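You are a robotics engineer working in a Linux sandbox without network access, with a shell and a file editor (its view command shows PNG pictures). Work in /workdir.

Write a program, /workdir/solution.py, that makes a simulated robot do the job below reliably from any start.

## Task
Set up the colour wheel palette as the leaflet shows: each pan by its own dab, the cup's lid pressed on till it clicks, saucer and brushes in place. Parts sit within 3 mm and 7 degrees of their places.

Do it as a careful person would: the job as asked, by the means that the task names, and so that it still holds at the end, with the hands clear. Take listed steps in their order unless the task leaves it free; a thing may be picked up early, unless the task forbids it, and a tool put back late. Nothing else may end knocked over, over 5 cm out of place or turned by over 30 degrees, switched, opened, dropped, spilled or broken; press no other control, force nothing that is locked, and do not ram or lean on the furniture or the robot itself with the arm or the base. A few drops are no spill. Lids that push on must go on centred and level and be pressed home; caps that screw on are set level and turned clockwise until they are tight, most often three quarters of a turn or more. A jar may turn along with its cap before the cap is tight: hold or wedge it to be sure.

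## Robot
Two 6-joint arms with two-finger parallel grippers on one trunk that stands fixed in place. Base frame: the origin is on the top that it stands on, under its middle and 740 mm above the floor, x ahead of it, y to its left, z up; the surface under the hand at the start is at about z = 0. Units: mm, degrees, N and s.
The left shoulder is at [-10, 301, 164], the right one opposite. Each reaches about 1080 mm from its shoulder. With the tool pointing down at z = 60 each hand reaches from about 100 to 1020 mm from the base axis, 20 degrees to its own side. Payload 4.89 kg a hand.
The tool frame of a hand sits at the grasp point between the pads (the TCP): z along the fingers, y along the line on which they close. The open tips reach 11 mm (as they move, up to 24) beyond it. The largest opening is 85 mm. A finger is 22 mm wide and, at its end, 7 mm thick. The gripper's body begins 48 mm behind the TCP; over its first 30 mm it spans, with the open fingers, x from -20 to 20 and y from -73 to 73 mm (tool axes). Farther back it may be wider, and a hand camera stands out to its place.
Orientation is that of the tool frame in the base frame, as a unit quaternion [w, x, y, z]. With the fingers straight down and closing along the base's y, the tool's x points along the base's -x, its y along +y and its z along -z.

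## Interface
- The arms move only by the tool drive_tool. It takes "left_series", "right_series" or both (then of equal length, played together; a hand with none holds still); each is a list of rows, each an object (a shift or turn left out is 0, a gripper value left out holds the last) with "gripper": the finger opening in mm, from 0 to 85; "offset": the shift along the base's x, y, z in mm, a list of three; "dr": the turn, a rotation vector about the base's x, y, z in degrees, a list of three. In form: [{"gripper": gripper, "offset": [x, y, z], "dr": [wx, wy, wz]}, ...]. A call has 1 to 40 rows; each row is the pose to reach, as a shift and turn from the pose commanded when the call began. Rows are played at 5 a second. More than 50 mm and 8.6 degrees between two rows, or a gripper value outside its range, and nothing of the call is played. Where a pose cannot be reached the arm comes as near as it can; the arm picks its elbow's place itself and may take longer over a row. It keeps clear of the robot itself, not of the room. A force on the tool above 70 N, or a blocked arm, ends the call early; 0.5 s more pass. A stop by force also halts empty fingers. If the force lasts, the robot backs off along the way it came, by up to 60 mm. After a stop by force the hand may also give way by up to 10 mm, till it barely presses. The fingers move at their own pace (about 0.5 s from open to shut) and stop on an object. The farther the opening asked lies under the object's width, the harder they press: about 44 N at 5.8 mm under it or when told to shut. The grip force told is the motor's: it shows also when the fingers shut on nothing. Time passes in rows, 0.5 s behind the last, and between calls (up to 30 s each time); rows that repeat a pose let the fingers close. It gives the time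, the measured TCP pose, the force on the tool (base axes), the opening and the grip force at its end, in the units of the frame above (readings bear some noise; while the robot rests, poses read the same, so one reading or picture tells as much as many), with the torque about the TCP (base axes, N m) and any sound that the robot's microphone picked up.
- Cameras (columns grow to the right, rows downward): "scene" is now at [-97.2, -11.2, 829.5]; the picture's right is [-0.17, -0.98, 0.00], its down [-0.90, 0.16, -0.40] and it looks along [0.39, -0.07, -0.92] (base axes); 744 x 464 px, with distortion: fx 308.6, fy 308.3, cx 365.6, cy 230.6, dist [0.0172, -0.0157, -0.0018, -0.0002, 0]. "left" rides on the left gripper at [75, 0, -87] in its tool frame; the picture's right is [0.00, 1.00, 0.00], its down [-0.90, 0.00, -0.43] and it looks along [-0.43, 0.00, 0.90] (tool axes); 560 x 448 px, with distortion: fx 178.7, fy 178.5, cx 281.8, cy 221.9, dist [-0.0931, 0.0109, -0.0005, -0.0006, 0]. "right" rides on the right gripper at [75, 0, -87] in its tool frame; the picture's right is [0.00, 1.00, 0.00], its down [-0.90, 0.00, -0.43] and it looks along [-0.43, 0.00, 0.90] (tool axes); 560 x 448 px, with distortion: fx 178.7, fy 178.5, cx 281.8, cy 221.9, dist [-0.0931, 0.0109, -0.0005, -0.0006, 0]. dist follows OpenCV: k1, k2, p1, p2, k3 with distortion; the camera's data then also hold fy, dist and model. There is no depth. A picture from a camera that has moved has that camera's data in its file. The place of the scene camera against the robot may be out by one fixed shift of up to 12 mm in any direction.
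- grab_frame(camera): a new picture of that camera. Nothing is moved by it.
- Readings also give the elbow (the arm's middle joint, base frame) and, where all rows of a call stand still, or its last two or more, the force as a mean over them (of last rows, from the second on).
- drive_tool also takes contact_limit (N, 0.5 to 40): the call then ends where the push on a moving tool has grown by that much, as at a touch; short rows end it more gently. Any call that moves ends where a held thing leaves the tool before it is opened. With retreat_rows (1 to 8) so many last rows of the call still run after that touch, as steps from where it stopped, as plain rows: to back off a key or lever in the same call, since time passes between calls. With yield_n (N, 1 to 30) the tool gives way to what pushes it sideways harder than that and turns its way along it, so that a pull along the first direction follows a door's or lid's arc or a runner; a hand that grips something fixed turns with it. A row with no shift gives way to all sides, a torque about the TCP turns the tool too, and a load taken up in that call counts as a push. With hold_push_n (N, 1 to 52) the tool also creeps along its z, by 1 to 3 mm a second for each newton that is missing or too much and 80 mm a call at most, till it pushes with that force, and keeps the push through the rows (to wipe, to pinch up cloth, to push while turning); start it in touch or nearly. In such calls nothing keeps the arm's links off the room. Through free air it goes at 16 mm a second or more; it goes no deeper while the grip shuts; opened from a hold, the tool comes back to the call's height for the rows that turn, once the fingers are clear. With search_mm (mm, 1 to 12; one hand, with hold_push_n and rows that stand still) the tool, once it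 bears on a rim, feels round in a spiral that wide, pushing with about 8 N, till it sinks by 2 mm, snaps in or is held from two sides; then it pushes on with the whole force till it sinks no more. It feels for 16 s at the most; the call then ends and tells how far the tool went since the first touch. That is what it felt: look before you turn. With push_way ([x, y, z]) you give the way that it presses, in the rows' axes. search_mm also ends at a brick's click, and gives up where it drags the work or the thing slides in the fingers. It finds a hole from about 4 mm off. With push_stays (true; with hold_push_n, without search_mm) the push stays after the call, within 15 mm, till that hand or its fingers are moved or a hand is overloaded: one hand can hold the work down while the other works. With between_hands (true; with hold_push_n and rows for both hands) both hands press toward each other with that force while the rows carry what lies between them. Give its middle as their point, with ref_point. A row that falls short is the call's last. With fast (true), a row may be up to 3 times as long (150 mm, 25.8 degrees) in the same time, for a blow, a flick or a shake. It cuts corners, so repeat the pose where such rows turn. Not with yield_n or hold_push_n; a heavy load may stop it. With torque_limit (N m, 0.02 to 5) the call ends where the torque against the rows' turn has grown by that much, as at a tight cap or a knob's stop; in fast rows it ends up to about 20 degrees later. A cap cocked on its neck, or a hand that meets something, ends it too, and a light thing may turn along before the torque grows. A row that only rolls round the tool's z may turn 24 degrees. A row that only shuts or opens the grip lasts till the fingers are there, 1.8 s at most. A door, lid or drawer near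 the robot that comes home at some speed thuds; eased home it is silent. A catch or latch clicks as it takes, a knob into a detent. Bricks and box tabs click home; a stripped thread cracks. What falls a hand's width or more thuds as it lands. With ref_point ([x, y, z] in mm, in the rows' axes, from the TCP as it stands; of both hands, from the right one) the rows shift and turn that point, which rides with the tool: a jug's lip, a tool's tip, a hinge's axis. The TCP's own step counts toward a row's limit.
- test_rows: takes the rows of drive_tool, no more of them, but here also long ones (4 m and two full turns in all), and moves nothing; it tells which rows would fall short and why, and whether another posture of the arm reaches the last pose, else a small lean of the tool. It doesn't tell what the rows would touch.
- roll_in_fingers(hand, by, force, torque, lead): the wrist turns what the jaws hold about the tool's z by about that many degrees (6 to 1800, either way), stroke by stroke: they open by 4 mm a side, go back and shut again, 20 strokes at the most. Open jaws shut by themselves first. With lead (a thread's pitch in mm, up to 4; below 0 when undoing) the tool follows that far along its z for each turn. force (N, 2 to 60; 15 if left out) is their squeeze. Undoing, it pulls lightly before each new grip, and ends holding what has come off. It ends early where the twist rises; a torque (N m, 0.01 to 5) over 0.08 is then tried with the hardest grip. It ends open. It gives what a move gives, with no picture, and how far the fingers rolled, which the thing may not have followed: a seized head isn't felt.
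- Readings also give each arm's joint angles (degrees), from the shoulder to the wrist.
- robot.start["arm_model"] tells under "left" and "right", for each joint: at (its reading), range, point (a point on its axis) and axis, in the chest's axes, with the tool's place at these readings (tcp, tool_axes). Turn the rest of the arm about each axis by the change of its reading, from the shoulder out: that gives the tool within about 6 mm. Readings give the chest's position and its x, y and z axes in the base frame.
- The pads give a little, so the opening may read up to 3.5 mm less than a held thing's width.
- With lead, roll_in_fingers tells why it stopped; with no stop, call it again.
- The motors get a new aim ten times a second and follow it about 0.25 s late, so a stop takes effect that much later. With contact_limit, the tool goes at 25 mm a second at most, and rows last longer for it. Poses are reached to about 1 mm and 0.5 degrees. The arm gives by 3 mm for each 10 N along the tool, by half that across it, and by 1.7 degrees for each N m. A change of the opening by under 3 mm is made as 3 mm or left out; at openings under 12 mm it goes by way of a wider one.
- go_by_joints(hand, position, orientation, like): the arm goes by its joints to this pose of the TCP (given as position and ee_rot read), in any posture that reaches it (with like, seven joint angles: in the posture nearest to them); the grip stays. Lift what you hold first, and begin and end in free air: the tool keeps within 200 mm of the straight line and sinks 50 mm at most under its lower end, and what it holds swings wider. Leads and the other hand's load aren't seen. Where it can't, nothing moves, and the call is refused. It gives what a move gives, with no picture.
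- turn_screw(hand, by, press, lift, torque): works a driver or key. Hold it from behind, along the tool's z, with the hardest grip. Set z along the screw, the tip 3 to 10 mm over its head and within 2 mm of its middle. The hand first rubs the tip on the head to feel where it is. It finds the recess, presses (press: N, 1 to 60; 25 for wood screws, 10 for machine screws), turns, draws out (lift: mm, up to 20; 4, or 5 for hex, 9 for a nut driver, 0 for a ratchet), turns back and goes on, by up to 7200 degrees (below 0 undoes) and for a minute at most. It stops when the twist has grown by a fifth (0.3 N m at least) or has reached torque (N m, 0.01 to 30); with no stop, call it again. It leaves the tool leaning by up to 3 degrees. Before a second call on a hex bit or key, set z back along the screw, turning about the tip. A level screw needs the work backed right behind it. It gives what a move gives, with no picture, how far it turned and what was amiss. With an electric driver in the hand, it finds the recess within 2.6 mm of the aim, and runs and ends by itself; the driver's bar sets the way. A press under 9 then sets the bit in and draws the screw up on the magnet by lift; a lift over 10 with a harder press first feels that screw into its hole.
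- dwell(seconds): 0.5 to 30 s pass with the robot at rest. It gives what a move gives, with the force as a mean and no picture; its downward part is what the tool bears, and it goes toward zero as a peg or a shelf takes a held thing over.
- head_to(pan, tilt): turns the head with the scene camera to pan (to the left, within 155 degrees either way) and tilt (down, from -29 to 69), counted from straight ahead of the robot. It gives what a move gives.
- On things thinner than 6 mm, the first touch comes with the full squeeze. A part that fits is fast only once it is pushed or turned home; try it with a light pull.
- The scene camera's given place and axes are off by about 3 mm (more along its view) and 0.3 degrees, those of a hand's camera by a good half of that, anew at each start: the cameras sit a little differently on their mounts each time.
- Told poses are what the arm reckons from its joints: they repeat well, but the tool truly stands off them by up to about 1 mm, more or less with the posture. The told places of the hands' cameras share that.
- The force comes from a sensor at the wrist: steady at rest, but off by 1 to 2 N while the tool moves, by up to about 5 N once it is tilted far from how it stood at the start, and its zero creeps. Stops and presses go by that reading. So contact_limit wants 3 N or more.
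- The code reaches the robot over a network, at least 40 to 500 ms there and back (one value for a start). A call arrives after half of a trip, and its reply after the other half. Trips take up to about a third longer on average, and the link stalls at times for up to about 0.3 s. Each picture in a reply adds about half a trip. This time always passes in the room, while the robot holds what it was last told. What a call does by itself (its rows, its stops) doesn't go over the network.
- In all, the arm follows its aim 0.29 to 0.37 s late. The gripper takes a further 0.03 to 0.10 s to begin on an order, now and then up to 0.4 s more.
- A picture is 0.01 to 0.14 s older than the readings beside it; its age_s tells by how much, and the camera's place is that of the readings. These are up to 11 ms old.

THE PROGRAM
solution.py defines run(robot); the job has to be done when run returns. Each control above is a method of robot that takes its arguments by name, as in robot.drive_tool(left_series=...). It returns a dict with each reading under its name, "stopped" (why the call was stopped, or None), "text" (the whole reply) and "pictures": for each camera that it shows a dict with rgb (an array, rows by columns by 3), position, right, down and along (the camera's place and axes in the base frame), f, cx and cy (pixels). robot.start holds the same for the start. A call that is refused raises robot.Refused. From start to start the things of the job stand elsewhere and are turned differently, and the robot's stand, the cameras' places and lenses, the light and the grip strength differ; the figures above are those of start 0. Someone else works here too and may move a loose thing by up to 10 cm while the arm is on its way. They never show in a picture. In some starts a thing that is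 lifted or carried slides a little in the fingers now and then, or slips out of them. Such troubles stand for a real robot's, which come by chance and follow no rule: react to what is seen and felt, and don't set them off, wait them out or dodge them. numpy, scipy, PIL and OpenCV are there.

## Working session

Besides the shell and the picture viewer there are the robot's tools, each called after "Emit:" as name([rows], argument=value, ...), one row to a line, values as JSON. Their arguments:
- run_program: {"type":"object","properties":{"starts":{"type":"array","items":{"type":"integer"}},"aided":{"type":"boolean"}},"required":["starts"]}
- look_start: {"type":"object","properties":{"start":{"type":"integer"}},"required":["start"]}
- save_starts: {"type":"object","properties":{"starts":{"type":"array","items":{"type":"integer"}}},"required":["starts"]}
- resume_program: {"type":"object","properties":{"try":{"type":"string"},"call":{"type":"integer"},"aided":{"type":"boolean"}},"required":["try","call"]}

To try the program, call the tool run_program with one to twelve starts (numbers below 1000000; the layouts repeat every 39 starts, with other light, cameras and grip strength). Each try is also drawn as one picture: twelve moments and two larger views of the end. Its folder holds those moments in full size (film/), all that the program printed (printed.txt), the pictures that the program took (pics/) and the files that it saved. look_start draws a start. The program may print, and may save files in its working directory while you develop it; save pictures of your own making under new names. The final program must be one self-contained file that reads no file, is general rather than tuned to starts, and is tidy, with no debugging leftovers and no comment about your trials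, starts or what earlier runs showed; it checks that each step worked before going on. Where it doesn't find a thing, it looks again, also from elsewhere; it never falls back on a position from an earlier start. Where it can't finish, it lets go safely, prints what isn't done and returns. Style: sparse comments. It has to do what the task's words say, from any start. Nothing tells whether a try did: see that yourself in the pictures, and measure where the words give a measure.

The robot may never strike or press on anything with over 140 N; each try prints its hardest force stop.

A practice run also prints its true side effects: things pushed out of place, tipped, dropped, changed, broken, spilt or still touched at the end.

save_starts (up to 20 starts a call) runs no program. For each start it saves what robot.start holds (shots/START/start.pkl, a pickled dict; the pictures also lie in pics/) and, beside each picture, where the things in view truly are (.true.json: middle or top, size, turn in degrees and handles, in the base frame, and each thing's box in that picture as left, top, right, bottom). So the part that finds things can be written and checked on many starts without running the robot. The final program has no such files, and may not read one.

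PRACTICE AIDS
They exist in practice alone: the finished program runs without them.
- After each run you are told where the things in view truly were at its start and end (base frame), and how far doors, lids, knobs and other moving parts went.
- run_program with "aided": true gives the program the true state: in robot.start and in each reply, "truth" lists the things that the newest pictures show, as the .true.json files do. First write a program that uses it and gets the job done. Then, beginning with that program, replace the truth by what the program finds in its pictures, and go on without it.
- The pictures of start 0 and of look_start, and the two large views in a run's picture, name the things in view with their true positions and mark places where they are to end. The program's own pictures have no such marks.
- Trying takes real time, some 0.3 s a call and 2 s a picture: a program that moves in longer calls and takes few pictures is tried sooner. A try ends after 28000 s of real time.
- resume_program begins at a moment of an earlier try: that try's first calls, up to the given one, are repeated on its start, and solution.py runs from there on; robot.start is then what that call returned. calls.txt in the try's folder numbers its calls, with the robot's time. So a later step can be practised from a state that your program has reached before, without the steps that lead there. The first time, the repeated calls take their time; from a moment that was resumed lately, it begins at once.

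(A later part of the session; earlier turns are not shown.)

```bash
cd /workdir && cat src/a_geom.py src/b_view.py src/b_palette.py
```

```text
"""Sets up the colour wheel palette: twelve pans, the cup with its lid, the saucer and two brushes."""
import re

import cv2
import numpy as np
from scipy.optimize import linear_sum_assignment
from scipy.spatial.transform import Rotation

UP = np.array([0., 0., 1.])
DOWN = np.diag([-1., 1., -1.])


# ---------------------------------------------------------------- geometry

def norm(v):
    return np.linalg.norm(v, axis=-1)


def unit(v):
    return v / np.maximum(norm(v), 1e-9)[..., None]


def dot(a, b):
    return (a * b).sum(-1)


def rotation(v):
    return Rotation.from_rotvec(np.array(v, float), degrees=True).as_matrix()


def rotvec(R):
    return Rotation.from_matrix(R).as_rotvec(degrees=True)


def yawed(angle):
    return rotation(np.multiply.outer(angle, UP))


def frame(p=(0, 0, 0), R=np.eye(3)):
    p = np.asarray(p, float)
    T = np.zeros(np.broadcast_shapes(p.shape[:-1], R.shape[:-2]) + (4, 4))
    T[..., :3, :3], T[..., :3, 3], T[..., 3, 3] = R, p, 1
    return T


def inverse(T):
    return np.linalg.inv(T)


def apply(T, points):
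    return np.asarray(points, float) @ T[:3, :3].T + T[:3, 3]


def shifted(T, by):
    return frame(T[..., :3, 3] + by, T[..., :3, :3])


def angle_between(a, b):
    return np.degrees(np.arccos(np.clip(dot(unit(a), unit(b)), -1, 1)))


def swing(a, b):
    """Rotation vector of the shortest turn from direction a to direction b."""
    return unit(np.cross(a, b)) * angle_between(a, b)


def heading(v):
    return np.degrees(np.arctan2(v[..., 1], v[..., 0]))


def wrap(angle, period=360):
    return (angle + period / 2) % period - period / 2


def tool_pose(q):
    """Pose from (x, y, z, yaw, lean about x, lean about y); all zero angles point straight down."""
    q = np.asarray(q, float)
    lean = rotation(q[..., [4, 5, 5]] * [1, 1, 0])
    return frame(q[..., :3], lean @ yawed(q[..., 3]) @ DOWN)


def ring(radius, z=0., count=24):
    a = np.arange(count) * 2 * np.pi / count
    return np.c_[radius * np.cos(a), radius * np.sin(a), np.full(count, float(z))]


# ---------------------------------------------------------------- robot model

def fingertip(width):
    """How far the fingertips reach beyond the TCP at this opening."""
    return np.sqrt(57.15 ** 2 - (width / 2 - 5) ** 2) - 32.6


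def hand_balls(width):
    """The hand with its camera as balls (x, y, z, radius) in the tool frame."""
    tip, half = fingertip(width), width / 2
    balls = [(0, 0, -76, 28), (0, 0, -115, 42), (0, 0, -158, 45), (0, 0, -200, 45), (76, 0, -108, 26)]
    balls += [(-46, y, z, 12.5) for y in (-13, 0, 13) for z in (-98, -112)]
    for s in (-1, 1):
        balls += [(x, s * (half + 3.5), tip - back, 4.2) for x in (-7.5, 0, 7.5) for back in (3.5, 14)]
        balls += [(0, s * (half + 8), tip - 27, 11), (0, s * (half + 18), tip - 48, 17), (0, s * 50, -72, 21)]
    return np.array(balls, float)


def segment_distance(p, a, b):
    t = np.clip(dot(p - a, b - a) / dot(b - a, b - a), 0, 1)
    return norm(p - a - t[..., None] * (b - a))


def block(at, top, radius=0., half=(0., 0.), yaw=0.):
    """An upright obstacle whose footprint is a rectangle grown by radius."""
    return (at[0], at[1], np.cos(np.radians(yaw)), np.sin(np.radians(yaw)), half[0], half[1], radius, top)


def block_distance(p, blocks):
    x, y, c, s, hx, hy, radius, top = np.array(blocks, np.float32).T
    p = p.astype(np.float32)
    dx, dy, dz = p[..., :1] - x, p[..., 1:2] - y, p[..., 2:] - top
    u, v = abs(dx * c + dy * s) - hx, abs(dy * c - dx * s) - hy
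    side = np.hypot(np.maximum(u, 0), np.maximum(v, 0)) + np.minimum(np.maximum(u, v), 0) - radius
    return (np.hypot(np.maximum(side, 0), np.maximum(dz, 0)) + np.minimum(np.maximum(side, dz), 0)).min(-1)


class Posture:
    """Where the links of one arm (side 1 left, -1 right) are for an array of tool poses."""

    def __init__(self, side, T):
        x, y, z, p = (T[:, :3, k] for k in range(4))
        base = np.array([60., 420. * side, 164.])
        flange = p - 242 * z
        span = norm((flange - base)[:, :2])
        self.pan = heading(flange - base) + side * np.degrees(np.arcsin(np.minimum(134 / span, 1)))
        out = yawed(self.pan)[:, :, 0]
        inward = side * np.cross(out, UP)
        axis = unit(side * np.cross(inward, z))
        wrist = flange - 100 * axis
        reach, height = dot(wrist - base, out), wrist[:, 2] - base[2]
        bend = np.arccos(np.clip((reach ** 2 + height ** 2 - 425 ** 2 - 392 ** 2) / (2 * 425 * 392), -1, 1))
        lift = np.arctan2(reach, height) - np.arctan2(392 * np.sin(bend), 425 + 392 * np.cos(bend))
        elbow = base + 425 * (np.sin(lift)[:, None] * out + np.cos(lift)[:, None] * UP)
        self.roll = np.degrees(np.arctan2(dot(y, axis), -dot(x, axis)))
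        self.room = 6 * np.min([172 - abs(self.roll), 163 - np.degrees(bend), np.degrees(bend) - 10,
                                (span - 140) / 6, 70 - abs(angle_between(z, inward) - 90)], 0)
        fore = wrist - 127 * inward
        self.wrist = np.stack([flange, flange + 35 * axis, wrist], 1)
        self.forearm = np.stack([wrist - 64 * inward] + [fore + t * (elbow - fore) for t in (0, .2, .4, .6, .8)], 1)
        self.bars = [(base + 60 * inward, base + 150 * inward, 63), (base + 137 * inward, elbow + 137 * inward, 88)]


STAND = [block((60, y), top, radius) for y in (-420, 420) for top, radius in ((76, 103), (217, 85))]
STAND += [block((0, 0), 52, 55), block((0, 0), 170, 28)]
CAMERA = np.array([75., 0, -87, 1])
MAST = np.array([[10., 0, 100], [-100., 0, 830]])


# ---------------------------------------------------------------- pictures

def cuboid(xs, ys, zs):
    return np.array([(x, y, z) for x in xs for y in ys for z in zs], float)


def plane(xs, ys, z):
    return np.stack(np.broadcast_arrays(xs[None], ys[:, None], z), -1)


class View:
    """A picture with its camera; arm is the one that carries the camera, if any."""

    def __init__(self, picture, arm=None):
        self.rgb = cv2.GaussianBlur(picture['rgb'].astype(np.float32), (0, 0), .45)
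        u, _, v = np.linalg.svd(np.array([picture[key] for key in ('right', 'down', 'along')], float))
        self.axes, self.place, self.arm = u @ v, np.array(picture['position'], float), arm
        self.focal = np.array([picture['f'], picture.get('fy', picture['f'])])
        self.centre = np.array([picture['cx'], picture['cy']])
        self.dist = np.array(picture.get('dist', [0] * 5), float)
        self.open = np.zeros(self.rgb.shape[:2], np.uint8)
        self.open[3:-3, 3:-3] = 1
        if arm:
            self.tool = arm.pose
            self.mask_fingers(arm.reading('opening'))

    def mask_fingers(self, width):
        tip, half = fingertip(width), width / 2 + 1
        for s in (-1, 1):
            finger = cuboid((-11.5, 11.5), (s * half, s * (half + 7.5)), (tip - 42, tip + .5))
            links = np.array([(18, half + 8, tip - 40), (14, half + 24, tip - 48), (-14, half + 24, tip - 44),
                              (-14, half + 8, tip - 26), (-20, half, tip - 42), (20, half, tip - 42),
                              (16, half + 36, -66), (25, half + 36, -95), (25, 10, -95)]) * [1, s, 1]
            for points in (finger, links):
                self.mask(apply(self.tool, points))
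        self.mask(apply(self.tool, np.vstack([cuboid([12], (-32, 32), [-47]), cuboid([40], (-40, 40), [-92])])))

    def mask(self, points):
        cv2.fillConvexPoly(self.open, cv2.convexHull(self.project(points).round().astype(np.int32)), 0)

    @property
    def origin(self):
        return self.place + self.tool[:3, :3] @ self.arm.camera_shift if self.arm else self.place

    def project(self, points):
        local = (points - self.origin) @ self.axes.T
        xy = local[..., :2] / np.maximum(local[..., 2:], norm(local[..., :2])[..., None] / 3 + 1e-6)
        x, y = xy[..., 0], xy[..., 1]
        r = np.minimum(x * x + y * y, 5)
        k1, k2, p1, p2, k3 = self.dist
        gain = 1 + r * (k1 + r * (k2 + r * k3))
        bent = [x * gain + 2 * p1 * x * y + p2 * (r + 2 * x * x), y * gain + p1 * (r + 2 * y * y) + 2 * p2 * x * y]
        return np.stack(bent, -1) * self.focal + self.centre

    @staticmethod
    def lookup(image, uv, how):
        uv = uv.astype(np.float32)
        flat = uv.reshape(-1, uv.shape[-2], 2)
        return cv2.remap(image, flat, None, how).reshape(uv.shape[:-1] + image.shape[2:])

    def colours(self, uv):
        return self.lookup(self.rgb, uv, cv2.INTER_LINEAR) / np.float32(self.arm.white if self.arm else 1)

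    def sees(self, uv):
        return self.lookup(self.open, uv, cv2.INTER_NEAREST) > 0

    def sample(self, points):
        uv = self.project(points)
        return self.colours(uv), self.sees(uv)

    def scale(self, point):
        """Pixels per mm at that point."""
        return self.focal[0] / norm(point - self.origin)

    def top_view(self, xs, ys, z):
        return self.sample(plane(xs, ys, z))

    def edges(self, uv, normals, reach, slope):
        """Along each normal, the offset and strength of the best edge; slope rates colour steps."""
        steps = np.arange(-reach - 1, reach + 1.01, 1 / 3)
        line = uv[:, None] + steps[None, :, None] * normals[:, None]
        colours = self.colours(line)
        strength = slope(colours[:, :-4], colours[:, 4:])
        steps = steps[2:-2]
        left, middle, right = strength[:, :-2], strength[:, 1:-1], strength[:, 2:]
        tops = np.where((middle >= left) & (middle >= right), middle, 0)
        best = (np.arange(len(uv)), (tops * (1 - .5 * (steps[1:-1] / (reach + 1)) ** 2)).argmax(1))
        curve = np.minimum(left[best] - 2 * middle[best] + right[best], -1e-9)
        offset = steps[1:-1][best[1]] + np.clip((left[best] - right[best]) / curve / 2, -1, 1) / 3
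        seen = self.sees(uv) & self.sees(uv + normals * (offset[:, None] + 1))
        return offset, np.maximum(tops[best], 0), seen


def whitening(inner, outer):
    """How much whiter it gets from the inner colour to the outer one."""
    return (outer.min(-1) - inner.min(-1)) / (inner.mean(-1) + outer.mean(-1) + 30) * 2


def tint(rgb):
    """Colour without its brightness, as two opponent channels."""
    r, g, b = np.moveaxis(rgb / (rgb.sum(-1, keepdims=True) + 25), -1, 0)
    return np.stack([(2 * r - g - b) / 2, (g - b) * .866], -1)


def shades(rgb):
    """Tint and log brightness, weighted so that distances between colours compare."""
    return np.concatenate([2.5 * tint(rgb), np.log(rgb.mean(-1, keepdims=True) + 20)], -1)


def hue_match(rgb, hue, full):
    """0 to 1: how far the colour leans toward the hue (an angle); 1 from the saturation full on."""
    along, across = np.moveaxis(tint(rgb) @ yawed(hue)[:2, :2], -1, 0)
    return np.clip((along - 2 * abs(across)) / full, 0, 1)


def seen_colours(views, points):
    return np.vstack([rgb[seen] for rgb, seen in (view.sample(points) for view in views)])


def peaks(score, xs, ys, count, apart):
    """The highest places of a map as (value, x, y, index), at least apart cells from each other."""
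    score, found = np.array(score, np.float32), []
    for _ in range(count):
        j, i = np.unravel_index(score.argmax(), score.shape)
        found.append((score[j, i], xs[i], ys[j], (j, i)))
        cv2.circle(score, (int(i), int(j)), apart, -9, -1)
    return found


def fit_edges(views, outline, start, raters, reaches, prior, floor=.03):
    """Moves a model until its outlines lie on edges in the views.

    outline(view, x) gives the image normals and a function that maps parameters to the outline's pixels.
    Returns the parameters and, for each view, how well each visible outline point is backed by an edge.
    """
    x = np.array(start, float)
    for reach in reaches:
        matches = []
        for view, slope in zip(views, raters):
            pixels, normals, unit_length = outline(view, x)
            uv = pixels(x)
            span = max(reach * unit_length, 1.4)
            offset, strength, seen = view.edges(uv, normals, span, slope)
            weight = seen * strength / (strength + floor)
            matches.append((pixels, normals, uv + offset[:, None] * normals, weight, seen, span))
        for _ in range(3):
            def misses(x):
                return np.concatenate([dot(m[0](x) - m[2], m[1]) for m in matches] + [prior(x)])

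            miss = misses(x)
            slopes = np.stack([(misses(x + d) - miss) * 100 for d in np.eye(len(x)) / 100], 1)
            weights = np.concatenate([m[3] / (1 + (dot(m[0](x) - m[2], m[1]) * 3.5 / m[5]) ** 2) for m in matches])
            weighted = slopes.T * np.r_[weights, np.ones(len(miss) - len(weights))]
            x = x - np.linalg.solve(weighted @ slopes + .003 * np.eye(len(x)), weighted @ miss)
    return x, [(m[3] * np.exp(-(dot(m[0](x) - m[2], m[1]) / .8) ** 2))[m[4]] for m in matches]


# ---------------------------------------------------------------- the palette

PAINTS = {  # in the leaflet's order: direction on the wheel, hue, saturation, lightness against the surroundings
    'red': (30, 0, .35, -.3), 'orange': (60, 24, .31, -.12), 'yellow': (90, 51, .27, .03),
    'blue': (300, -130, .26, -.27), 'purple': (330, -90, .175, -.27), 'pink': (0, -30, .14, .12),
    'beige': (210, 39, .106, .13), 'green': (240, 116, .205, -.35), 'teal': (270, -178, .21, -.2),
    'grey': (120, -131, .026, -.12), 'black': (150, -127, .01, -.77), 'brown': (180, 19, .165, -.5)}
EMPTY_WELL, BARE_WHITE = (38, .028, -.3), (0, 0., .35)
PALETTE_TOP, WELL_FLOOR, SOCKET_TOP = 15., 9., 36.
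DAB = (99.5, 6.9, 16.3)


def palette_outline():
    """Points and outward normals of the dabs' rims in the palette's frame."""
    circle = ring(1, count=14)
    points = [(circle * [DAB[1], DAB[2], 0] + [DAB[0], 0, PALETTE_TOP]) @ yawed(a).T for a in range(0, 360, 30)]
    normals = [unit(circle * [DAB[2], DAB[1], 0]) @ yawed(a).T for a in range(0, 360, 30)]
    return np.vstack(points), np.vstack(normals)


def flat_pose(x):
    return frame([x[0], x[1], 0], yawed(x[2]))


def spot_palette(view):
    """Rough place and turn of the wheel of dabs, with a score."""
    step = 3.
    xs, ys = np.arange(30, 600, step), np.arange(-480, 420, step)
    rgb, seen = view.top_view(xs, ys, PALETTE_TOP)
    colour = cv2.GaussianBlur(tint(rgb), (0, 0), 1.)
    colour = (colour - cv2.GaussianBlur(colour, (0, 0), 7.)) * seen[..., None]
    maps = []
    for angle, hue, saturation, _ in PAINTS.values():
        if saturation > .13:
            along, across = np.moveaxis(colour @ yawed(hue)[:2, :2], -1, 0)
            match = np.clip((along - abs(across)) / .06, 0, 1).astype(np.float32)
            maps.append((angle, np.pad(cv2.GaussianBlur(match, (0, 0), 1.), 40)))
    best = (0, None)
    for yaw in range(0, 360, 4):
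        total = 0
        for angle, match in maps:
            i, j = 40 + np.round(yawed(yaw + angle)[:2, 0] * DAB[0] / step).astype(int)
            total = total + match[j:j + len(ys), i:i + len(xs)]
        j, i = np.unravel_index(total.argmax(), total.shape)
        if total[j, i] / len(maps) > best[0]:
            best = (total[j, i] / len(maps), np.array([xs[i], ys[j], yaw]))
    return best


def fit_palette(views, start, reaches=(7, 4, 2, 1), arm=None):
    """Refines the palette's (x, y, yaw); given an arm, also where its camera really sits."""
    points, normals = palette_outline()

    def outline(view, x):
        def pixels(x):
            shift = view.tool[:3, :3] @ x[4:] if arm else 0
            return view.project(apply(flat_pose(x), points + x[3] * normals) - shift)

        along = pixels(x + np.eye(len(x))[3]) - pixels(x)
        ahead = view.project(apply(flat_pose(x), points + np.cross(UP, normals)))
        across = unit(ahead - view.project(apply(flat_pose(x), points)))[:, ::-1] * [1, -1]
        return pixels, across * np.sign(dot(across, along))[:, None], view.scale(np.r_[x[:2], 0])

    x, backing = fit_edges(views, outline, np.r_[start, np.zeros(4 if arm else 1)], [whitening] * len(views),
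                           reaches, lambda x: x[3:] * [1, .05, .05, .05][:len(x) - 3], floor=.05)
    return x, np.concatenate(backing)


def white_balance(views, palette):
    """The colour cast of the views, from the brighter unclipped parts of the palette's white hub."""
    hub = apply(palette, np.vstack([ring(radius, PALETTE_TOP, 36) for radius in (33, 40, 47)]))
    rgb = seen_colours(views, hub)
    rgb = rgb[np.argsort(rgb.max(1))][:max((rgb.max(1) < 222).sum(), 20)]
    rgb = rgb[len(rgb) // 2:] + 1
    return np.median(rgb / rgb.mean(1, keepdims=True), 0)
```

```bash
cd /workdir && cat src/b_parts.py
```

```text
# ---------------------------------------------------------------- the parts

MAT = 6.
WIDE, NARROW = (7, 5, 3, 2, 1, 1), (4, 3, 2, 1, 1)


def silhouette(view, T, solid, spacing=2.2):
    """Points of a convex solid (in its own frame) on its outline in the view, with the outward image normals."""
    uv = view.project(apply(T, solid))
    order = cv2.convexHull(uv.astype(np.float32), returnPoints=False)[:, 0]
    order = np.r_[order, order[0]]
    length = np.r_[0, np.cumsum(norm(np.diff(uv[order], axis=0)))]
    count = int(np.clip(length[-1] / spacing, 24, 70))
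    at = np.interp((np.arange(count) + .5) / count * length[-1], length, np.arange(len(order)))
    below = np.minimum(at.astype(int), len(order) - 2)
    a, b, t = order[below], order[below + 1], (at - below)[:, None]
    normals = unit(uv[b] - uv[a])[:, ::-1] * [1, -1]
    return solid[a] * (1 - t) + solid[b] * t, normals * np.sign(dot(normals, uv[a] - uv.mean(0)))[:, None]


def moved(T, x, pivot):
    """The pose T, turned by x[3:6] about its point pivot and shifted by x[:3]."""
    R = rotation(x[3:6]) @ T[:3, :3]
    return frame(apply(T, pivot) + x[:3] - R @ pivot, R)


def leaving(colour):
    """Rates steps out of a patch of that colour, whether lit or shaded."""
    own = tint(colour)

    def slope(inner, outer):
        before, after, lighter = norm(tint(inner) - own), norm(tint(outer) - own), whitening(inner, outer)
        step = np.maximum(lighter, -lighter / 2) + 3 * (after - before)
        return step / (1 + (before / (.04 + .35 * norm(own))) ** 2)

    return slope


def mismatch(looks, paint, spread):
    hue, saturation, lightness = paint
    along, across = looks[:2] @ yawed(hue)[:2, :2]
    return norm(np.array([(along - saturation) / max(.012 + .25 * min(along, saturation), .02),
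                          across / (.012 + .06 * saturation), (looks[2] - lightness) / spread]))


def mean_backing(backing):
    return np.nansum(backing) / max(np.isfinite(backing).sum(), 1)


def crisp(slope):
    """The slope without soft shadow edges, averaged along the outline."""
    def rate(inner, outer):
        steps = slope(inner, outer)
        return cv2.blur(steps - .7 * cv2.blur(steps, (13, 1), borderType=cv2.BORDER_REPLICATE), (1, 3))

    return rate


def best_turns(rate, layers, seens, angles):
    """Rates each top view turned by each angle; gives the best mean rating per cell and the angle that had it."""
    rows, columns = seens[0].shape
    big, maps = int(np.hypot(rows, columns)), []
    for angle in angles:
        turn = cv2.getRotationMatrix2D((columns / 2, rows / 2), angle, 1)
        turn[:, 2] += (big - columns) / 2, (big - rows) / 2
        total = 0
        for image, seen in zip(layers, seens):
            score = rate(cv2.warpAffine(np.float32(image), turn, (big, big)))
            score = cv2.warpAffine(score, turn, (columns, rows), flags=cv2.WARP_INVERSE_MAP)
            total = total + cv2.dilate(score, np.ones((3, 3))) * seen
        maps.append(total / np.maximum(sum(seens), 1.3))
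    return cv2.GaussianBlur(np.max(maps, 0), (0, 0), .8), np.array(angles)[np.argmax(maps, 0)]


def spot_rectangles(views, xs, ys, z, half):
    """Rated poses at which the views show an even rectangle of those half sides with sharp, straight edges."""
    a, b = np.round(np.array(half) / (xs[1] - xs[0])).astype(int)
    kernel = np.array([[-.5, 0, 1, 0, -.5]])

    def size_of(image):
        return np.sqrt(cv2.transform(image * image, np.ones((1, 3))))

    def rate(image):
        ends = cv2.filter2D(cv2.blur(image, (1, 3)), -1, kernel)
        flanks = cv2.filter2D(cv2.blur(image, (3, 1)), -1, kernel.T)
        busy = size_of(ends) + size_of(flanks)
        inside = cv2.blur(busy, (2 * a - 11, max(2 * b - 11, 1))) * 1.3 + .006
        sides = []
        for bend, axis, window, slack, offset in ((ends, 1, (1, 2 * b - 5), (1, 3), a),
                                                  (flanks, 0, (2 * a - 7, 1), (3, 1), b)):
            line = cv2.dilate(size_of(cv2.blur(bend, window)), np.ones(slack))
            clutter = cv2.dilate(cv2.blur(busy, window), np.ones(slack))
            sides += [np.roll(line, s, axis) / (np.roll(clutter, s, axis) + inside) for s in (-offset, offset)]
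        return np.sqrt(np.sqrt(np.prod(np.array(sides) + .1, 0))) - .1

    tops, seens = zip(*(view.top_view(xs, ys, z) for view in views))
    best, angles = best_turns(rate, [shades(rgb) for rgb in tops], seens, range(0, 180, 10))
    return [(score, frame([x, y, z], yawed(angles[at]))) for score, x, y, at in peaks(best, xs, ys, 70, 17)]


class Part:
    """A thing to be placed. Its frame sits in the middle of its underside; pose is where it was last known to be."""
    size = solid = balls = lows = None
    seat_turns = range(0, 360, 20)
    radius, squeeze, depth, level_bonus = 0, 4.5, PALETTE_TOP - WELL_FLOOR, .03
    least_slant, pushes, roll_axis, play = 0, (4, 7), 0, 2.8

    def __init__(self, name, seat):
        self.name, self.seat, self.size = name, seat, np.array(self.size, float)
        self.pose, self.views, self.lost, self.done = None, [], True, False
        self.misses, self.tried_grips = [], []

    def found(self, T, views):
        self.pose, self.views, self.lost = T, list(views), False

    def missed(self):
        self.lost = True
        self.misses.append(self.middle(self.pose)[:2])

    def doubted(self, T):
        """Whether the part was believed to be there twice before, and was not."""
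        return sum(norm(self.middle(T)[:2] - miss) < 16 for miss in self.misses) > 1

    @staticmethod
    def upright(T):
        return T[2, 2] > .65

    def middle(self, T):
        return apply(T, UP * self.size[2] / 2)

    def rest(self, T):
        """The frame and the size of the part as it lies: z is the axis that is most nearly up."""
        k = abs(T[2, :3]).argmax()
        z, x = np.eye(3)[k] * np.sign(T[2, k]), np.eye(3)[int(k == 0)]
        turn = np.c_[x, np.cross(z, x), z]
        size = self.size @ abs(turn)
        return frame(UP * self.size[2] / 2 - z * size[2] / 2, turn), size

    def tilt(self, T):
        return angle_between((T @ self.rest(T)[0])[:3, 2], UP)

    def twist(self, T, other):
        return 0 if self.radius else abs(wrap(heading(T[:3, 0]) - heading(other[:3, 0]), 180))

    def levelled(self, T):
        return moved(T, np.r_[0, 0, 0, swing((T @ self.rest(T)[0])[:3, 2], UP)], self.solid.mean(0))

    def lowest(self, T):
        return (apply(T, self.balls[:, :3])[:, 2] - self.balls[:, 3]).min()

    def blocks(self):
        middle, yaw = self.middle(self.pose), heading((self.pose @ self.rest(self.pose)[0])[:3, 0])
        points, size = apply(self.pose, self.balls[:, :3]), self.balls[0, 3]
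        reach = (points - middle) @ yawed(yaw)[:, :2]
        if self.round_now():
            return [block(middle, points[:, 2].max() + size, norm(reach).max() + size)]
        return [block(middle, points[:, 2].max() + size, size, abs(reach).max(0), yaw)]

    def round_now(self):
        return self.radius > 0 and abs(self.pose[2, 2]) > .65

    def heights(self):
        """How far above its underside the fingertips may be when they grip it as it lies."""
        return self.lows if self.round_now() or not self.radius else (self.radius - 4.5, self.radius - 3)

    @property
    def above(self):
        return self.rest(self.pose)[1][2] - self.heights()[0] + 14

    def grips(self, level):
        """Ways to hold the part as it lies: costs, tool poses in its frame, widths, openings, and which are exact.

        Level 0 holds it nearly straight, 1 leans the hand, and 2 and 3 also grip it askew or off its middle.
        """
        rest, size = self.rest(self.pose)
        leans = range(-36, 66, (4, 4, 5, 10)[level]) if level else range(-16, 17, 8)
        odd = ([0], [0], (-1, 0, 1), (-2, -1, 0, 1, 2))[level]
        turns = range(0, 360, (60 if level > 1 else 20) if self.round_now() else 90)
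        lean, turn, low, shift, skew, roll = (
            a.ravel() for a in np.meshgrid(leans, turns, self.heights(), np.unique(np.sign(odd)), odd, odd))
        width, length = np.where(turn % 180 == 0, size[[1, 0], None], size[:2, None])
        sin, uneven = np.sin(np.radians(lean)), width / 2 * np.sin(np.radians(12 * abs(roll)))
        low = np.maximum(low, uneven + 1.5)
        R = rotation(np.outer(lean, [0, 1, 0])) @ DOWN
        tip = np.c_[shift * (0 if self.round_now() else np.minimum(.29 * length, 16)) - 11 * sin, 0 * sin,
                    low - 2 * abs(lean) / 65 + 11 * abs(sin) - 10]
        wrist = frame(10 * UP, yawed(turn + 16 * skew) @ rotation(np.outer(roll, [12, 0, 0])))
        tools = rest @ wrist @ frame(tip - fingertip(np.minimum(width, 85) - 2)[:, None] * R[:, :, 2], R)
        slant = angle_between(tools[:, :3, 2], -UP)
        righted = (tools[:, 2, :3] @ (rotation(np.outer(range(-35, 66, 5), [0, 1, 0])) @ DOWN)[:, 2].T).max(1)
        askew = (1 - abs(tools[:, self.roll_axis, 1])) * (not self.upright(self.pose))
        cost = (5 * askew + slant / (3 if self.round_now() else 8) + 12 * (1 - righted) + (low - low.min()) / 2
                + 2.5 * abs(shift) + 2 * abs(skew) + 3 * abs(roll))
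        exact = (skew == 0) & (roll == 0) & (slant < 47)
        sound = (width < 60) & (low + uneven < size[2] - 4.6)
        return [a[sound] for a in (cost, tools, width, width + 12 + 8 * abs(skew), exact)]

    def awkward(self, T):
        """The cost of being put down in that attitude."""
        tilt = angle_between(T[:3, 2], UP)
        return tilt / 6 if tilt < 28 else 10 + self.tilt(T) / 3 + tilt / 15

    def spot_fallen(self, views, area, ground):
        return []

    def contour(self, view, T):
        return silhouette(view, T, self.solid)

    def fit(self, views, start, reaches, prior):
        """The pose near start that fits the views, and the outline's backing in each view."""
        pivot, spin = self.solid.mean(0), start[:3, 2] * self.radius

        def outline(view, x):
            points, normals = self.contour(view, moved(start, x, pivot))

            def pixels(x):
                return view.project(apply(moved(start, x, pivot), points)) + (x[6] - .4) * normals

            return pixels, normals, view.scale(apply(start, pivot))

        x, backing = fit_edges(views, outline, np.zeros(7), [crisp(self.slope([v], start)) for v in views], reaches,
                               lambda x: np.r_[prior(moved(start, x, pivot)), x[6] * 3, x[3:6] @ spin])
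        return moved(start, x, pivot), backing

    def measure(self, views, start, reaches=WIDE):
        """Fits the part as lying level and as lying tilted; gives the better pose and its backing per view."""
        axis, height, results = self.rest(start)[0][:3, 2], self.middle(start)[2], []
        level_bonus, play = self.level_bonus if self.upright(start) else .1, 8 if len(views) > 1 else 1
        for T, freedom, bonus in ((self.levelled(start), .01, level_bonus), (start, .7, 0)):
            T, backing = self.fit(views, T, reaches,
                                  lambda T: np.r_[(self.middle(T)[2] - height) / play, T[:2, :3] @ axis / freedom])
            results.append((np.mean(np.concatenate([[0]] + backing)) + bonus, T, backing))
        _, T, backing = max(results, key=lambda result: result[0])
        return T, np.array([b.mean() if len(b) > 8 else np.nan for b in backing])


class Pan(Part):
    size = (34, 22, 16)
    solid = cuboid((-15.7, 15.7), (-9.7, 9.7), (12.5, 15.5))
    body = cuboid((-17, 17), (-11, 11), (0, 12))
    balls = np.c_[cuboid((-14, 0, 14), (-8, 8), (3, 13)), np.full(12, 3.5)]
    seat_turns, lows = (0, 180), (6, 8, 9.5)

    def __init__(self, colour, on_deck):
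        angle, *self.paint = PAINTS[colour]
        self.on_deck = on_deck
        super().__init__(colour + ' pan', frame(R=yawed(angle)) @ frame([72, 0, WELL_FLOOR]))

    def top_face(self, T):
        return self.body[np.argsort(apply(T, self.body)[:, 2])[4:]]

    def contour(self, view, T):
        return silhouette(view, T, self.solid if self.upright(T) else self.top_face(T))

    def colour(self, views, T):
        """The colour of the paint, or of the body's upper face if the pan has fallen over."""
        if self.upright(T):
            points = cuboid(np.linspace(-11, 11, 6), (-5, 0, 5), [15.5])
        else:
            face = self.top_face(T)
            points = np.vstack([face * t + face.mean(0) * (1 - t) for t in (.15, .3, .45, .6)])
        rgb = seen_colours(views, apply(T, points))
        rgb = rgb[np.argsort(rgb.max(1))][:max((rgb.max(1) < 235).sum(), len(rgb) // 3)]
        return np.median(rgb, 0) if len(rgb) else np.ones(3)

    def slope(self, views, T):
        return leaving(self.colour(views, T)) if self.upright(T) else lambda inner, outer: whitening(outer, inner)

    def looks(self, views, T):
        """Tint of the paint, and its lightness against the surroundings."""
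        colour = self.colour(views, T)
        around = seen_colours(views, ring(30) + self.middle(T) * [1, 1, 0] + UP * MAT).mean(1)
        return np.r_[tint(colour), np.log((colour.mean() + 5) / (np.median(np.r_[around, 150]) + 5))]

    def coloured(self, views, T):
        looks = self.looks(views, T)
        if self.upright(T):
            return 1.3 - self.unlike(looks, T, .45) / 5
        return 1.1 - mismatch(looks, BARE_WHITE, .3) / 6 + (self.paint_edge(views, T) - .3) / 2 * (T[2, 2] > -.7)

    def paint_edge(self, views, T):
        """0 to 1: how well the strip of paint shows beside the wall of a pan that lies on its side."""
        rgb = seen_colours(views, apply(T, cuboid(np.linspace(-12, 12, 9), [9.7 * np.sign(T[2, 1])], (13.5, 14.5))))
        hue, saturation, lightness = self.paint
        expected = np.r_[2.5 * saturation * yawed(hue)[:2, 0], (lightness - BARE_WHITE[2]) / 3]
        step = (shades(rgb) - shades(self.colour(views, T))) * [1, 1, 1 / 3] / dot(expected, expected)
        along = step @ expected
        across = norm(step * norm(expected) - np.outer(along, unit(expected)))
        return np.clip(along - across, 0, 1).sum() / max(len(rgb), 1)

    def rolled(self, T, roll):
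        """The pose in which the pan lies where it is at T, rolled by that much from upright."""
        other = frame(R=yawed(heading(T[:3, 0])) @ rotation([roll, 0, 0]))
        aside = (self.middle(T) - self.middle(other)) * [1, 1, 0]
        return shifted(other, aside + (self.lowest(T) - self.lowest(other)) * UP)

    def measure(self, views, start, reaches=WIDE):
        if self.upright(start):
            return Part.measure(self, views, start, reaches)
        starts = [start] + [self.rolled(start, roll) for roll in (0, 90, -90, 180)]
        starts = [T for T in starts if T is start or T[:3, 2] @ start[:3, 2] < .7]
        return max((Part.measure(self, views, T, reaches) for T in starts),
                   key=lambda found: 2 * mean_backing(found[1]) + min(self.coloured(views, found[0]), 1.1))

    def spot_fallen(self, views, area, ground):
        found = []
        for roll, half, height in ((90, (17, 6.3), 22), (180, (17, 11), 16)):
            turn = frame(R=rotation([roll, 0, 0]))
            for score, face in spot_rectangles(views, *area(1.25), ground + height, half):
                T = face @ turn @ frame(-self.top_face(turn).mean(0))
                found.append((score - mismatch(self.looks(views, T), BARE_WHITE, .3) / 12, T))
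        return found

    def unlike(self, looks, T, spread=.27):
        """How unlike this pan's paint those looks at the pose T are; about 1 is usual."""
        own, rival = mismatch(looks, self.paint, spread), mismatch(looks, BARE_WHITE, .25)
        if self.on_deck(T[:3, 3]):
            rival = min(rival, mismatch(looks, EMPTY_WELL, .17))
        return own + 3 * (rival + 1 < own)


class Round(Part):
    """The cup and the saucer; they are measured by the inner edge of their rims."""

    def __init__(self, name, seat, radius, height, rim, low, hue, saturation):
        self.size, self.radius, self.lows = (2 * radius, 2 * radius, height), radius, (low, low + 3)
        self.hue, self.saturation, self.solid = hue, saturation, ring(rim, height, 40)
        self.balls = np.c_[np.vstack([ring(radius - 4, z, 8) for z in (4, height - 4)]), np.full(16, 4.5)]
        super().__init__(name, seat)

    def slope(self, views, T):
        return whitening

    def coloured(self, views, T):
        rgb = seen_colours(views, apply(T, ring(19, self.size[2])))
        return hue_match(rgb, self.hue, self.saturation).sum() / max(len(rgb), 1)

    def spot(self, views, area, ground):
        """Rated places where the views show a ring of this part's colour and size."""
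        xs, ys = area(2.)
        radius = norm(plane(*[np.arange(-44, 44.1, 2)] * 2, 0))
        band, outside = (radius > 14) & (radius < 24), (radius > 35) & (radius < 44)
        kernel, total, count = band / band.sum() - .6 * outside / outside.sum(), 0, 0
        for view in views:
            rgb, seen = view.top_view(xs, ys, self.size[2] + ground)
            total = total + cv2.filter2D(hue_match(rgb, self.hue, self.saturation) * seen, -1, kernel) * seen
            count = count + seen
        total = total / np.maximum(count, 1.3)
        return [(score, frame([x, y, ground])) for score, x, y, _ in peaks(total, xs, ys, 6, 15)]


class Lid(Round):
    level_bonus, squeeze, depth, pushes, play = .05, 6, 8, (4, 8, 16), 4

    def __init__(self):
        super().__init__('lid', frame([0, 0, WELL_FLOOR + 36]), 26.5, 12, 26.8, 2.5, 54, .15)
        self.solid = np.vstack([ring(26.8, z, 40) for z in (0, 12)])

    def slope(self, views, T):
        def rate(inner, outer):
            red, green, blue = np.moveaxis(inner - outer, -1, 0)
            return np.maximum(((red + green) / 2 - blue) / 70, -blue / 100)

        return rate


class Brush(Part):
    size = (12, 12, 140)
    solid = cuboid([0], [0], (22, 92))
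    balls = np.c_[cuboid([0], [0], np.linspace(7, 133, 10)), np.full(10, 7.5)]
    radius, lows, squeeze, depth = 6, [73.5], 8, SOCKET_TOP - WELL_FLOOR
    least_slant, roll_axis, play = 22, 1, 4

    def __init__(self, name, side, red):
        super().__init__(name, frame([123.6, 33.1 * side, WELL_FLOOR]))
        self.red = red

    def awkward(self, T):
        return abs(angle_between(T[:3, 2], UP) - 90) / 3

    def hidden(self, T):
        """How much of the foot is inside a holder."""
        return 22 * (self.upright(T) and T[2, 3] < 20)

    def holder(self):
        return [block(self.pose[:3, 3], 29, 12)] if self.upright(self.pose) else []

    def blocks(self):
        return super().blocks() + self.holder()

    def handle(self, rgb):
        """Grows with a colour's likeness to this brush's handle."""
        return tint(rgb) @ np.float32([3, -3]) if self.red else -np.log(rgb.max(-1) + 15)

    def slope(self, views, T):
        return lambda inner, outer: self.handle(inner) - self.handle(outer)

    def contour(self, view, T):
        """The flanks of the handle and the fronts of its ends."""
        front = unit(apply(inverse(T), view.origin) * [1, 1, 0])
        side, foot = np.cross(UP, front), self.hidden(T)
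        pairs = [(5.4 * s * side + z * UP, s * side) for s in (-1, 1) for z in np.linspace(foot + 12, 86, 14)]
        pairs += [(5 * front * (z > 0) + s * side + z * UP, way * UP)
                  for z, way in ((foot, -1), (92, 1)) for s in (-1.5, 0, 1.5)]
        points, outward = np.array(pairs).transpose(1, 0, 2)
        return points, unit(view.project(apply(T, points + outward)) - view.project(apply(T, points)))

    def evidence(self, views, feet, axis=UP):
        """For each of the feet, how well slanting views show the handle with its ferrule, and a holder round it."""
        total, count, foot = 0, 0, 22 * (axis[2] > .65)
        for view in views:
            ray = view.origin - feet - 100 * axis
            side = unit(np.cross(axis, ray))
            front = np.cross(side, axis)

            def likeness(z, aside=0):
                return self.handle(view.sample(feet + z * axis + aside * side + 5 * front * (aside == 0))[0])

            flanks = [likeness(z) - np.maximum(likeness(z, -11), likeness(z, 11)) for z in range(foot + 12, 90, 9)]
            ends = np.clip([likeness(85) - likeness(101), likeness(foot + 12) - likeness(foot - 10)], -.3, .5)
            holder = [hue_match(view.sample(feet + 22 * axis + 9 * way)[0], 25, .08) for way in (front, side, -side)]
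            weight = view.sample(feet + 60 * axis)[1] * np.clip((angle_between(ray, axis) - 8.5) / 13, 0, 1)
            total = total + weight * np.array([np.clip(flanks, -.3, .5).mean(0) + ends.mean(0), np.mean(holder, 0)])
            count = count + weight
        return total / np.maximum(count, .5)

    def coloured(self, views, T):
        return self.evidence(views, T[None, :3, 3], T[:3, 2])[0, 0] + .1

    def spot(self, views, area, ground):
        xs, ys = area(2.)
        handle, holder = self.evidence(views, plane(xs, ys, MAT))
        score = cv2.GaussianBlur(handle + holder / 2 - .5, (0, 0), .7)
        return [(score, frame([x, y, MAT])) for score, x, y, _ in peaks(score, xs, ys, 6, 10)]

    def spot_fallen(self, views, area, ground):
        def rate(image):
            ridge = np.clip(image - np.maximum(np.roll(image, 5, 0), np.roll(image, -5, 0)), -.3, .5)
            beyond = np.minimum(*(np.roll(cv2.blur(ridge, (7, 1)), s, 1) for s in (-28, 28)))
            return 2 * cv2.blur(ridge, (43, 1)) - np.maximum(beyond, 0) * 2

        xs, ys = area(2.)
        tops, seens = zip(*(view.top_view(xs, ys, ground + 6) for view in views))
        plain = self.handle(np.float32([[150] * 3]))
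        layers = [np.where(seen, self.handle(rgb), plain) for rgb, seen in zip(tops, seens)]
        best, angles = best_turns(rate, layers, seens, range(0, 180, 5))
        return [(score, frame([x, y, ground + 6], yawed(angles[at]) @ rotation([0, 90, 0])) @ frame(-46 * UP))
                for score, x, y, at in peaks(best, xs, ys, 12, 20)]

    def tuft(self, views, T):
        """How much the ferrule and the hair stand out where they would be at this pose."""
        total = 0
        for view in views:
            side = unit(np.cross(T[:3, 2], view.origin - apply(T, 110 * UP)))
            line = apply(T, cuboid([0], [0], range(98, 128, 3)))
            rgb, seen = view.sample(line + np.multiply.outer([0, -10, 10], side)[:, None])
            total += (np.minimum(norm(shades(rgb[1:]) - shades(rgb[0])).min(0), .4) * seen[0]).mean()
        return total

    def measure(self, views, start, reaches=WIDE):
        if not self.upright(start):
            T, backing = Part.measure(self, views, start, (12, 9, *reaches))
            turned = T @ frame(92 * UP, rotation([180, 0, 0]))
            if self.tuft(views, turned) > self.tuft(views, T):
                return Part.measure(self, views, turned, reaches)
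            return T, backing
        T, backing = self.fit(views, start, reaches, lambda T: np.r_[T[2, 3] - start[2, 3], T[:2, 2] * 100])
        slants = [angle_between(view.origin - apply(T, 100 * UP), UP) for view in views]
        return T, np.array([b.mean() if len(b) > 8 and slant > 14 else np.nan for b, slant in zip(backing, slants)])


def leaflet_parts(on_deck):
    return [Pan(colour, on_deck) for colour in PAINTS] + [
        Round('cup', frame([0, 0, WELL_FLOOR]), 24, 44, 22.3, 22, -150, .07), Lid(),
        Round('saucer', frame([-136, 0, WELL_FLOOR]), 24, 18, 21, 7.5, 168, .05),
        Brush('quill brush', -1, False), Brush('wash brush', 1, True)]
```

```bash
cd /workdir && cat src/c_arm.py
```

```text
# ---------------------------------------------------------------- moving

class Trouble(Exception):
    """A step did not work; the caller looks again and retries."""


class NoWay(Trouble):
    """No way to do it was found, and nothing was touched."""


class Arm:
    def __init__(self, job, name, side):
        self.job, self.robot, self.name, self.side = job, job.robot, name, side
        self.width = self.asked = 85.
        self.load = np.zeros((0, 4))
        self.camera_shift, self.white = np.zeros(3), np.ones(3)
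        self.held = self.grip = None

    def reading(self, key):
        return self.job.state[f'{self.name}_{key}']

    @property
    def pose(self):
        w, x, y, z = self.reading('ee_rot')
        return frame(self.reading('position'), Rotation.from_quat([x, y, z, w]).as_matrix())

    @property
    def other(self):
        return next(arm for arm in self.job.arms if arm is not self)

    def coords(self, T):
        """Inverse of tool_pose, with the yaw unwound to the turn that the wrist really has."""
        lean = swing(-UP, T[:3, 2])
        yaw = heading((rotation(-lean) @ T[:3, :3] @ DOWN)[:, 0])
        posture = Posture(self.side, T[None])
        wound = posture.pan[0] - posture.roll[0]
        return np.r_[T[:3, 3], wound + wrap(yaw - wound), lean[:2]]

    def balls(self, T, width, load):
        local = np.vstack([hand_balls(width), load])
        posture = Posture(self.side, T)
        hand = T[:, None, :3, 3] + local[:, :3] @ T[:, :3, :3].transpose(0, 2, 1)
        centres = np.concatenate([hand, posture.wrist, posture.forearm], 1)
        return centres, np.r_[local[:, 3], 45, 45, 53, [52] * 6], posture

    def clearance(self, T, blocks, width=None, load=None):
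        """For each pose, the least room to the robot itself, to the furniture and to the blocks."""
        T = np.reshape(T, (-1, 4, 4))
        p, r, posture = self.balls(T, self.width if width is None else width, self.load if load is None else load)
        own = [(segment_distance(p[:, :-6], a[:, None], b[:, None]) - r[:-6] - size).min(1)
               for a, b, size in posture.bars]
        q, sizes, away = self.other.balls(self.other.pose[None], self.other.width, self.other.load)
        big, theirs = r > 15, sizes > 15
        near = [(norm(p[:, big, None] - q[0, theirs]) - r[big, None] - sizes[theirs]).min((1, 2)) - 15]
        near += [(segment_distance(p, a[0], b[0]) - r - size).min(1) - 15 for a, b, size in away.bars]
        fixed = np.minimum(segment_distance(p, *MAST) - 20, block_distance(p, STAND)) - 2
        around = np.minimum(self.job.furniture_distance(p), block_distance(p, blocks))
        return np.min([posture.room, np.min(own, 0) - 2, *near, (np.minimum(fixed, around) - r).min(1)], 0)

    def rows(self, poses, width=None):
        start = self.pose
        grip = {} if width is None else {'gripper': float(width)}
        rows, turn = [], np.zeros(3)
        for T in poses:
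            short = rotvec(T[:3, :3] @ start[:3, :3].T)
            turn = min((short, short - 360 * unit(short)), key=lambda v: norm(v - turn))
            rows.append({'offset': (T[:3, 3] - start[:3, 3]).tolist(), 'dr': turn.tolist(), **grip})
        return rows

    def drive(self, rows, **options):
        try:
            self.job.state = self.robot.drive_tool(**{self.name + '_series': rows}, **options)
        except self.robot.Refused as refusal:
            raise Trouble(f'move refused: {refusal}')
        self.job.listen(self.job.state)
        return self.job.state['stopped']

    def off(self, T):
        return norm(self.pose[:3, 3] - T[:3, 3]), norm(rotvec(self.pose[:3, :3] @ T[:3, :3].T))

    def reaches(self, poses):
        poses = poses[np.unique(np.linspace(0, len(poses) - 1, 30).round().astype(int))]
        try:
            reply = self.robot.test_rows(**{self.name + '_series': self.rows(poses)})
        except self.robot.Refused:
            return False
        return 'fall short' not in reply['text']

    @staticmethod
    def sample(corners, step, turn=7.5):
        """Poses along straight legs through the corners, at most step and turn apart."""
        path = []
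        for a, b in zip(corners, corners[1:]):
            d = b - a
            count = max(norm(d[:3]) / step, np.hypot(d[3], norm(d[4:])) / turn)
            if count > .02:
                path.append(np.linspace(a, b, int(count) + 2)[1:])
        return [tool_pose(leg) for leg in path or [corners[-1][None]]]

    def routes(self, a, b):
        """Ever more roundabout ways from a to b, as lists of corners."""
        def lifted(q, z, straight):
            back = UP if straight else -tool_pose(q)[:3, 2]
            return np.r_[q[:3] + back * max(z - q[2], 0) / max(back[2], .5), q[3:]]

        yield [a, b]
        heights = [z for z in (80, 120, 160, 200, 250, 310) if z > min(a[2], b[2]) + 10] or [0]
        for z in heights:
            yield [a, lifted(b, z, False), b]
            yield [a, lifted(a, z, False), b]
            for straight in (False, True):
                yield [a, lifted(a, z, straight), lifted(b, z, straight), b]
        rng = np.random.default_rng(0)
        for k in range(260):
            ends = [lifted(q, q[2] + rng.uniform(0, 40 + k), rng.random() < .4) for q in (a, b)]
            hub = ends[0] + rng.uniform(0, 1, 6) * (ends[1] - ends[0])
            hub[:3] = rng.uniform(250, 470), hub[1] + rng.normal() * (30 + k / 3), rng.uniform(80, 130 + k)
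            hub[4:] *= rng.random()
            yield [a, ends[0], hub, ends[1], b]

    def plan(self, goal, width, margin=14.):
        """Routes to the goal, best first; near its ends a route may be as tight as they are."""
        a, b = self.coords(self.pose), self.coords(goal)
        blocks = self.job.blocks()
        ends = self.clearance(tool_pose([a, b]), blocks, width)
        found, good = [], 0
        for corners in self.routes(a, b):
            path = np.concatenate(self.sample(corners, 14., 7.5))
            gone = np.cumsum(np.r_[0, norm(np.diff(path[:, :3, 3], axis=0))])
            wanted = np.minimum(margin, np.minimum(ends[0] - 1 + gone / 5, ends[1] - 1 + (gone[-1] - gone) / 5))
            lack = max((wanted - self.clearance(path, blocks, width)).max(), 0)
            if lack < margin - 4:
                effort = sum(len(leg) + 1 for leg in self.sample(corners, 45.))
                found.append((effort + 10 * lack, len(found), corners))
                good += lack == 0
                if good >= (1 if len(corners) < 5 else 4):
                    break
        return [corners for _, _, corners in sorted(found)]

    def travel(self, goal, width=None):
        """Goes round all known obstacles to the goal, and brings the fingers to width on the way."""
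        if width is not None and width < self.width - 10:
            self.fingers(width)
        for corners in self.plan(goal, self.width if width is None else max(width, self.width))[:5]:
            legs = self.sample(corners, 36. if len(self.load) else 46.)
            if self.reaches(np.concatenate(legs)):
                break
        else:
            raise NoWay('no clear way')
        poses = []
        for leg in legs:
            if len(leg) > 1:
                last = self.coords(leg[-2]) * .3 + self.coords(leg[-1]) * .7
                leg = np.insert(leg, -1, tool_pose(last), 0)
            poses += list(leg)
        while poses:
            count, start = 0, self.pose[:3, :3]
            while count < min(len(poses), 40) and norm(rotvec(poses[count][:3, :3] @ start.T)) < 165:
                count += 1
            stopped = self.drive(self.rows(poses[:count], width))
            self.width = self.width if width is None else width
            if stopped or self.off(poses[count - 1])[0] > 6:
                raise Trouble(f'stopped on the way: {stopped}')
            poses = poses[count:]

    def line(self, goal, step=15., width=None, **options):
        """A straight move; returns why it was stopped, if it was."""
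        poses = self.sample([self.coords(self.pose), self.coords(goal)], step, 5.)[0]
        stopped = self.drive(self.rows(poses, width), **options)
        self.width = self.width if width is None else width
        return stopped

    def settle(self, goal):
        for _ in range(2):
            shift, turn = self.off(goal)
            if shift > .8 or turn > .6:
                self.line(goal)

    def fingers(self, width):
        self.drive([{'gripper': float(min(width, 85))}] * 2)
        self.asked, self.width = width, max(width, self.reading('opening'))

    def take(self, part, grip):
        """Notes that the part is held, with the tool at the pose grip in its frame."""
        self.held, self.grip = part, grip
        self.load = np.c_[apply(inverse(grip), part.balls[:, :3]), part.balls[:, 3]]

    def holds(self):
        return self.held is not None and self.reading('opening') > (self.asked + self.width) / 2

    def check_hold(self):
        if not self.holds():
            raise Trouble('it slipped out of the fingers')

    def let_go(self, width):
        if not self.held.lost:
            self.held.found(self.pose @ inverse(self.grip), [])
        self.held, self.load = None, np.zeros((0, 4))
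        self.fingers(width)

    def look(self):
        reply = self.robot.grab_frame(camera=self.name)
        self.job.listen(reply)
        return View(reply['pictures'][self.name], self)
```

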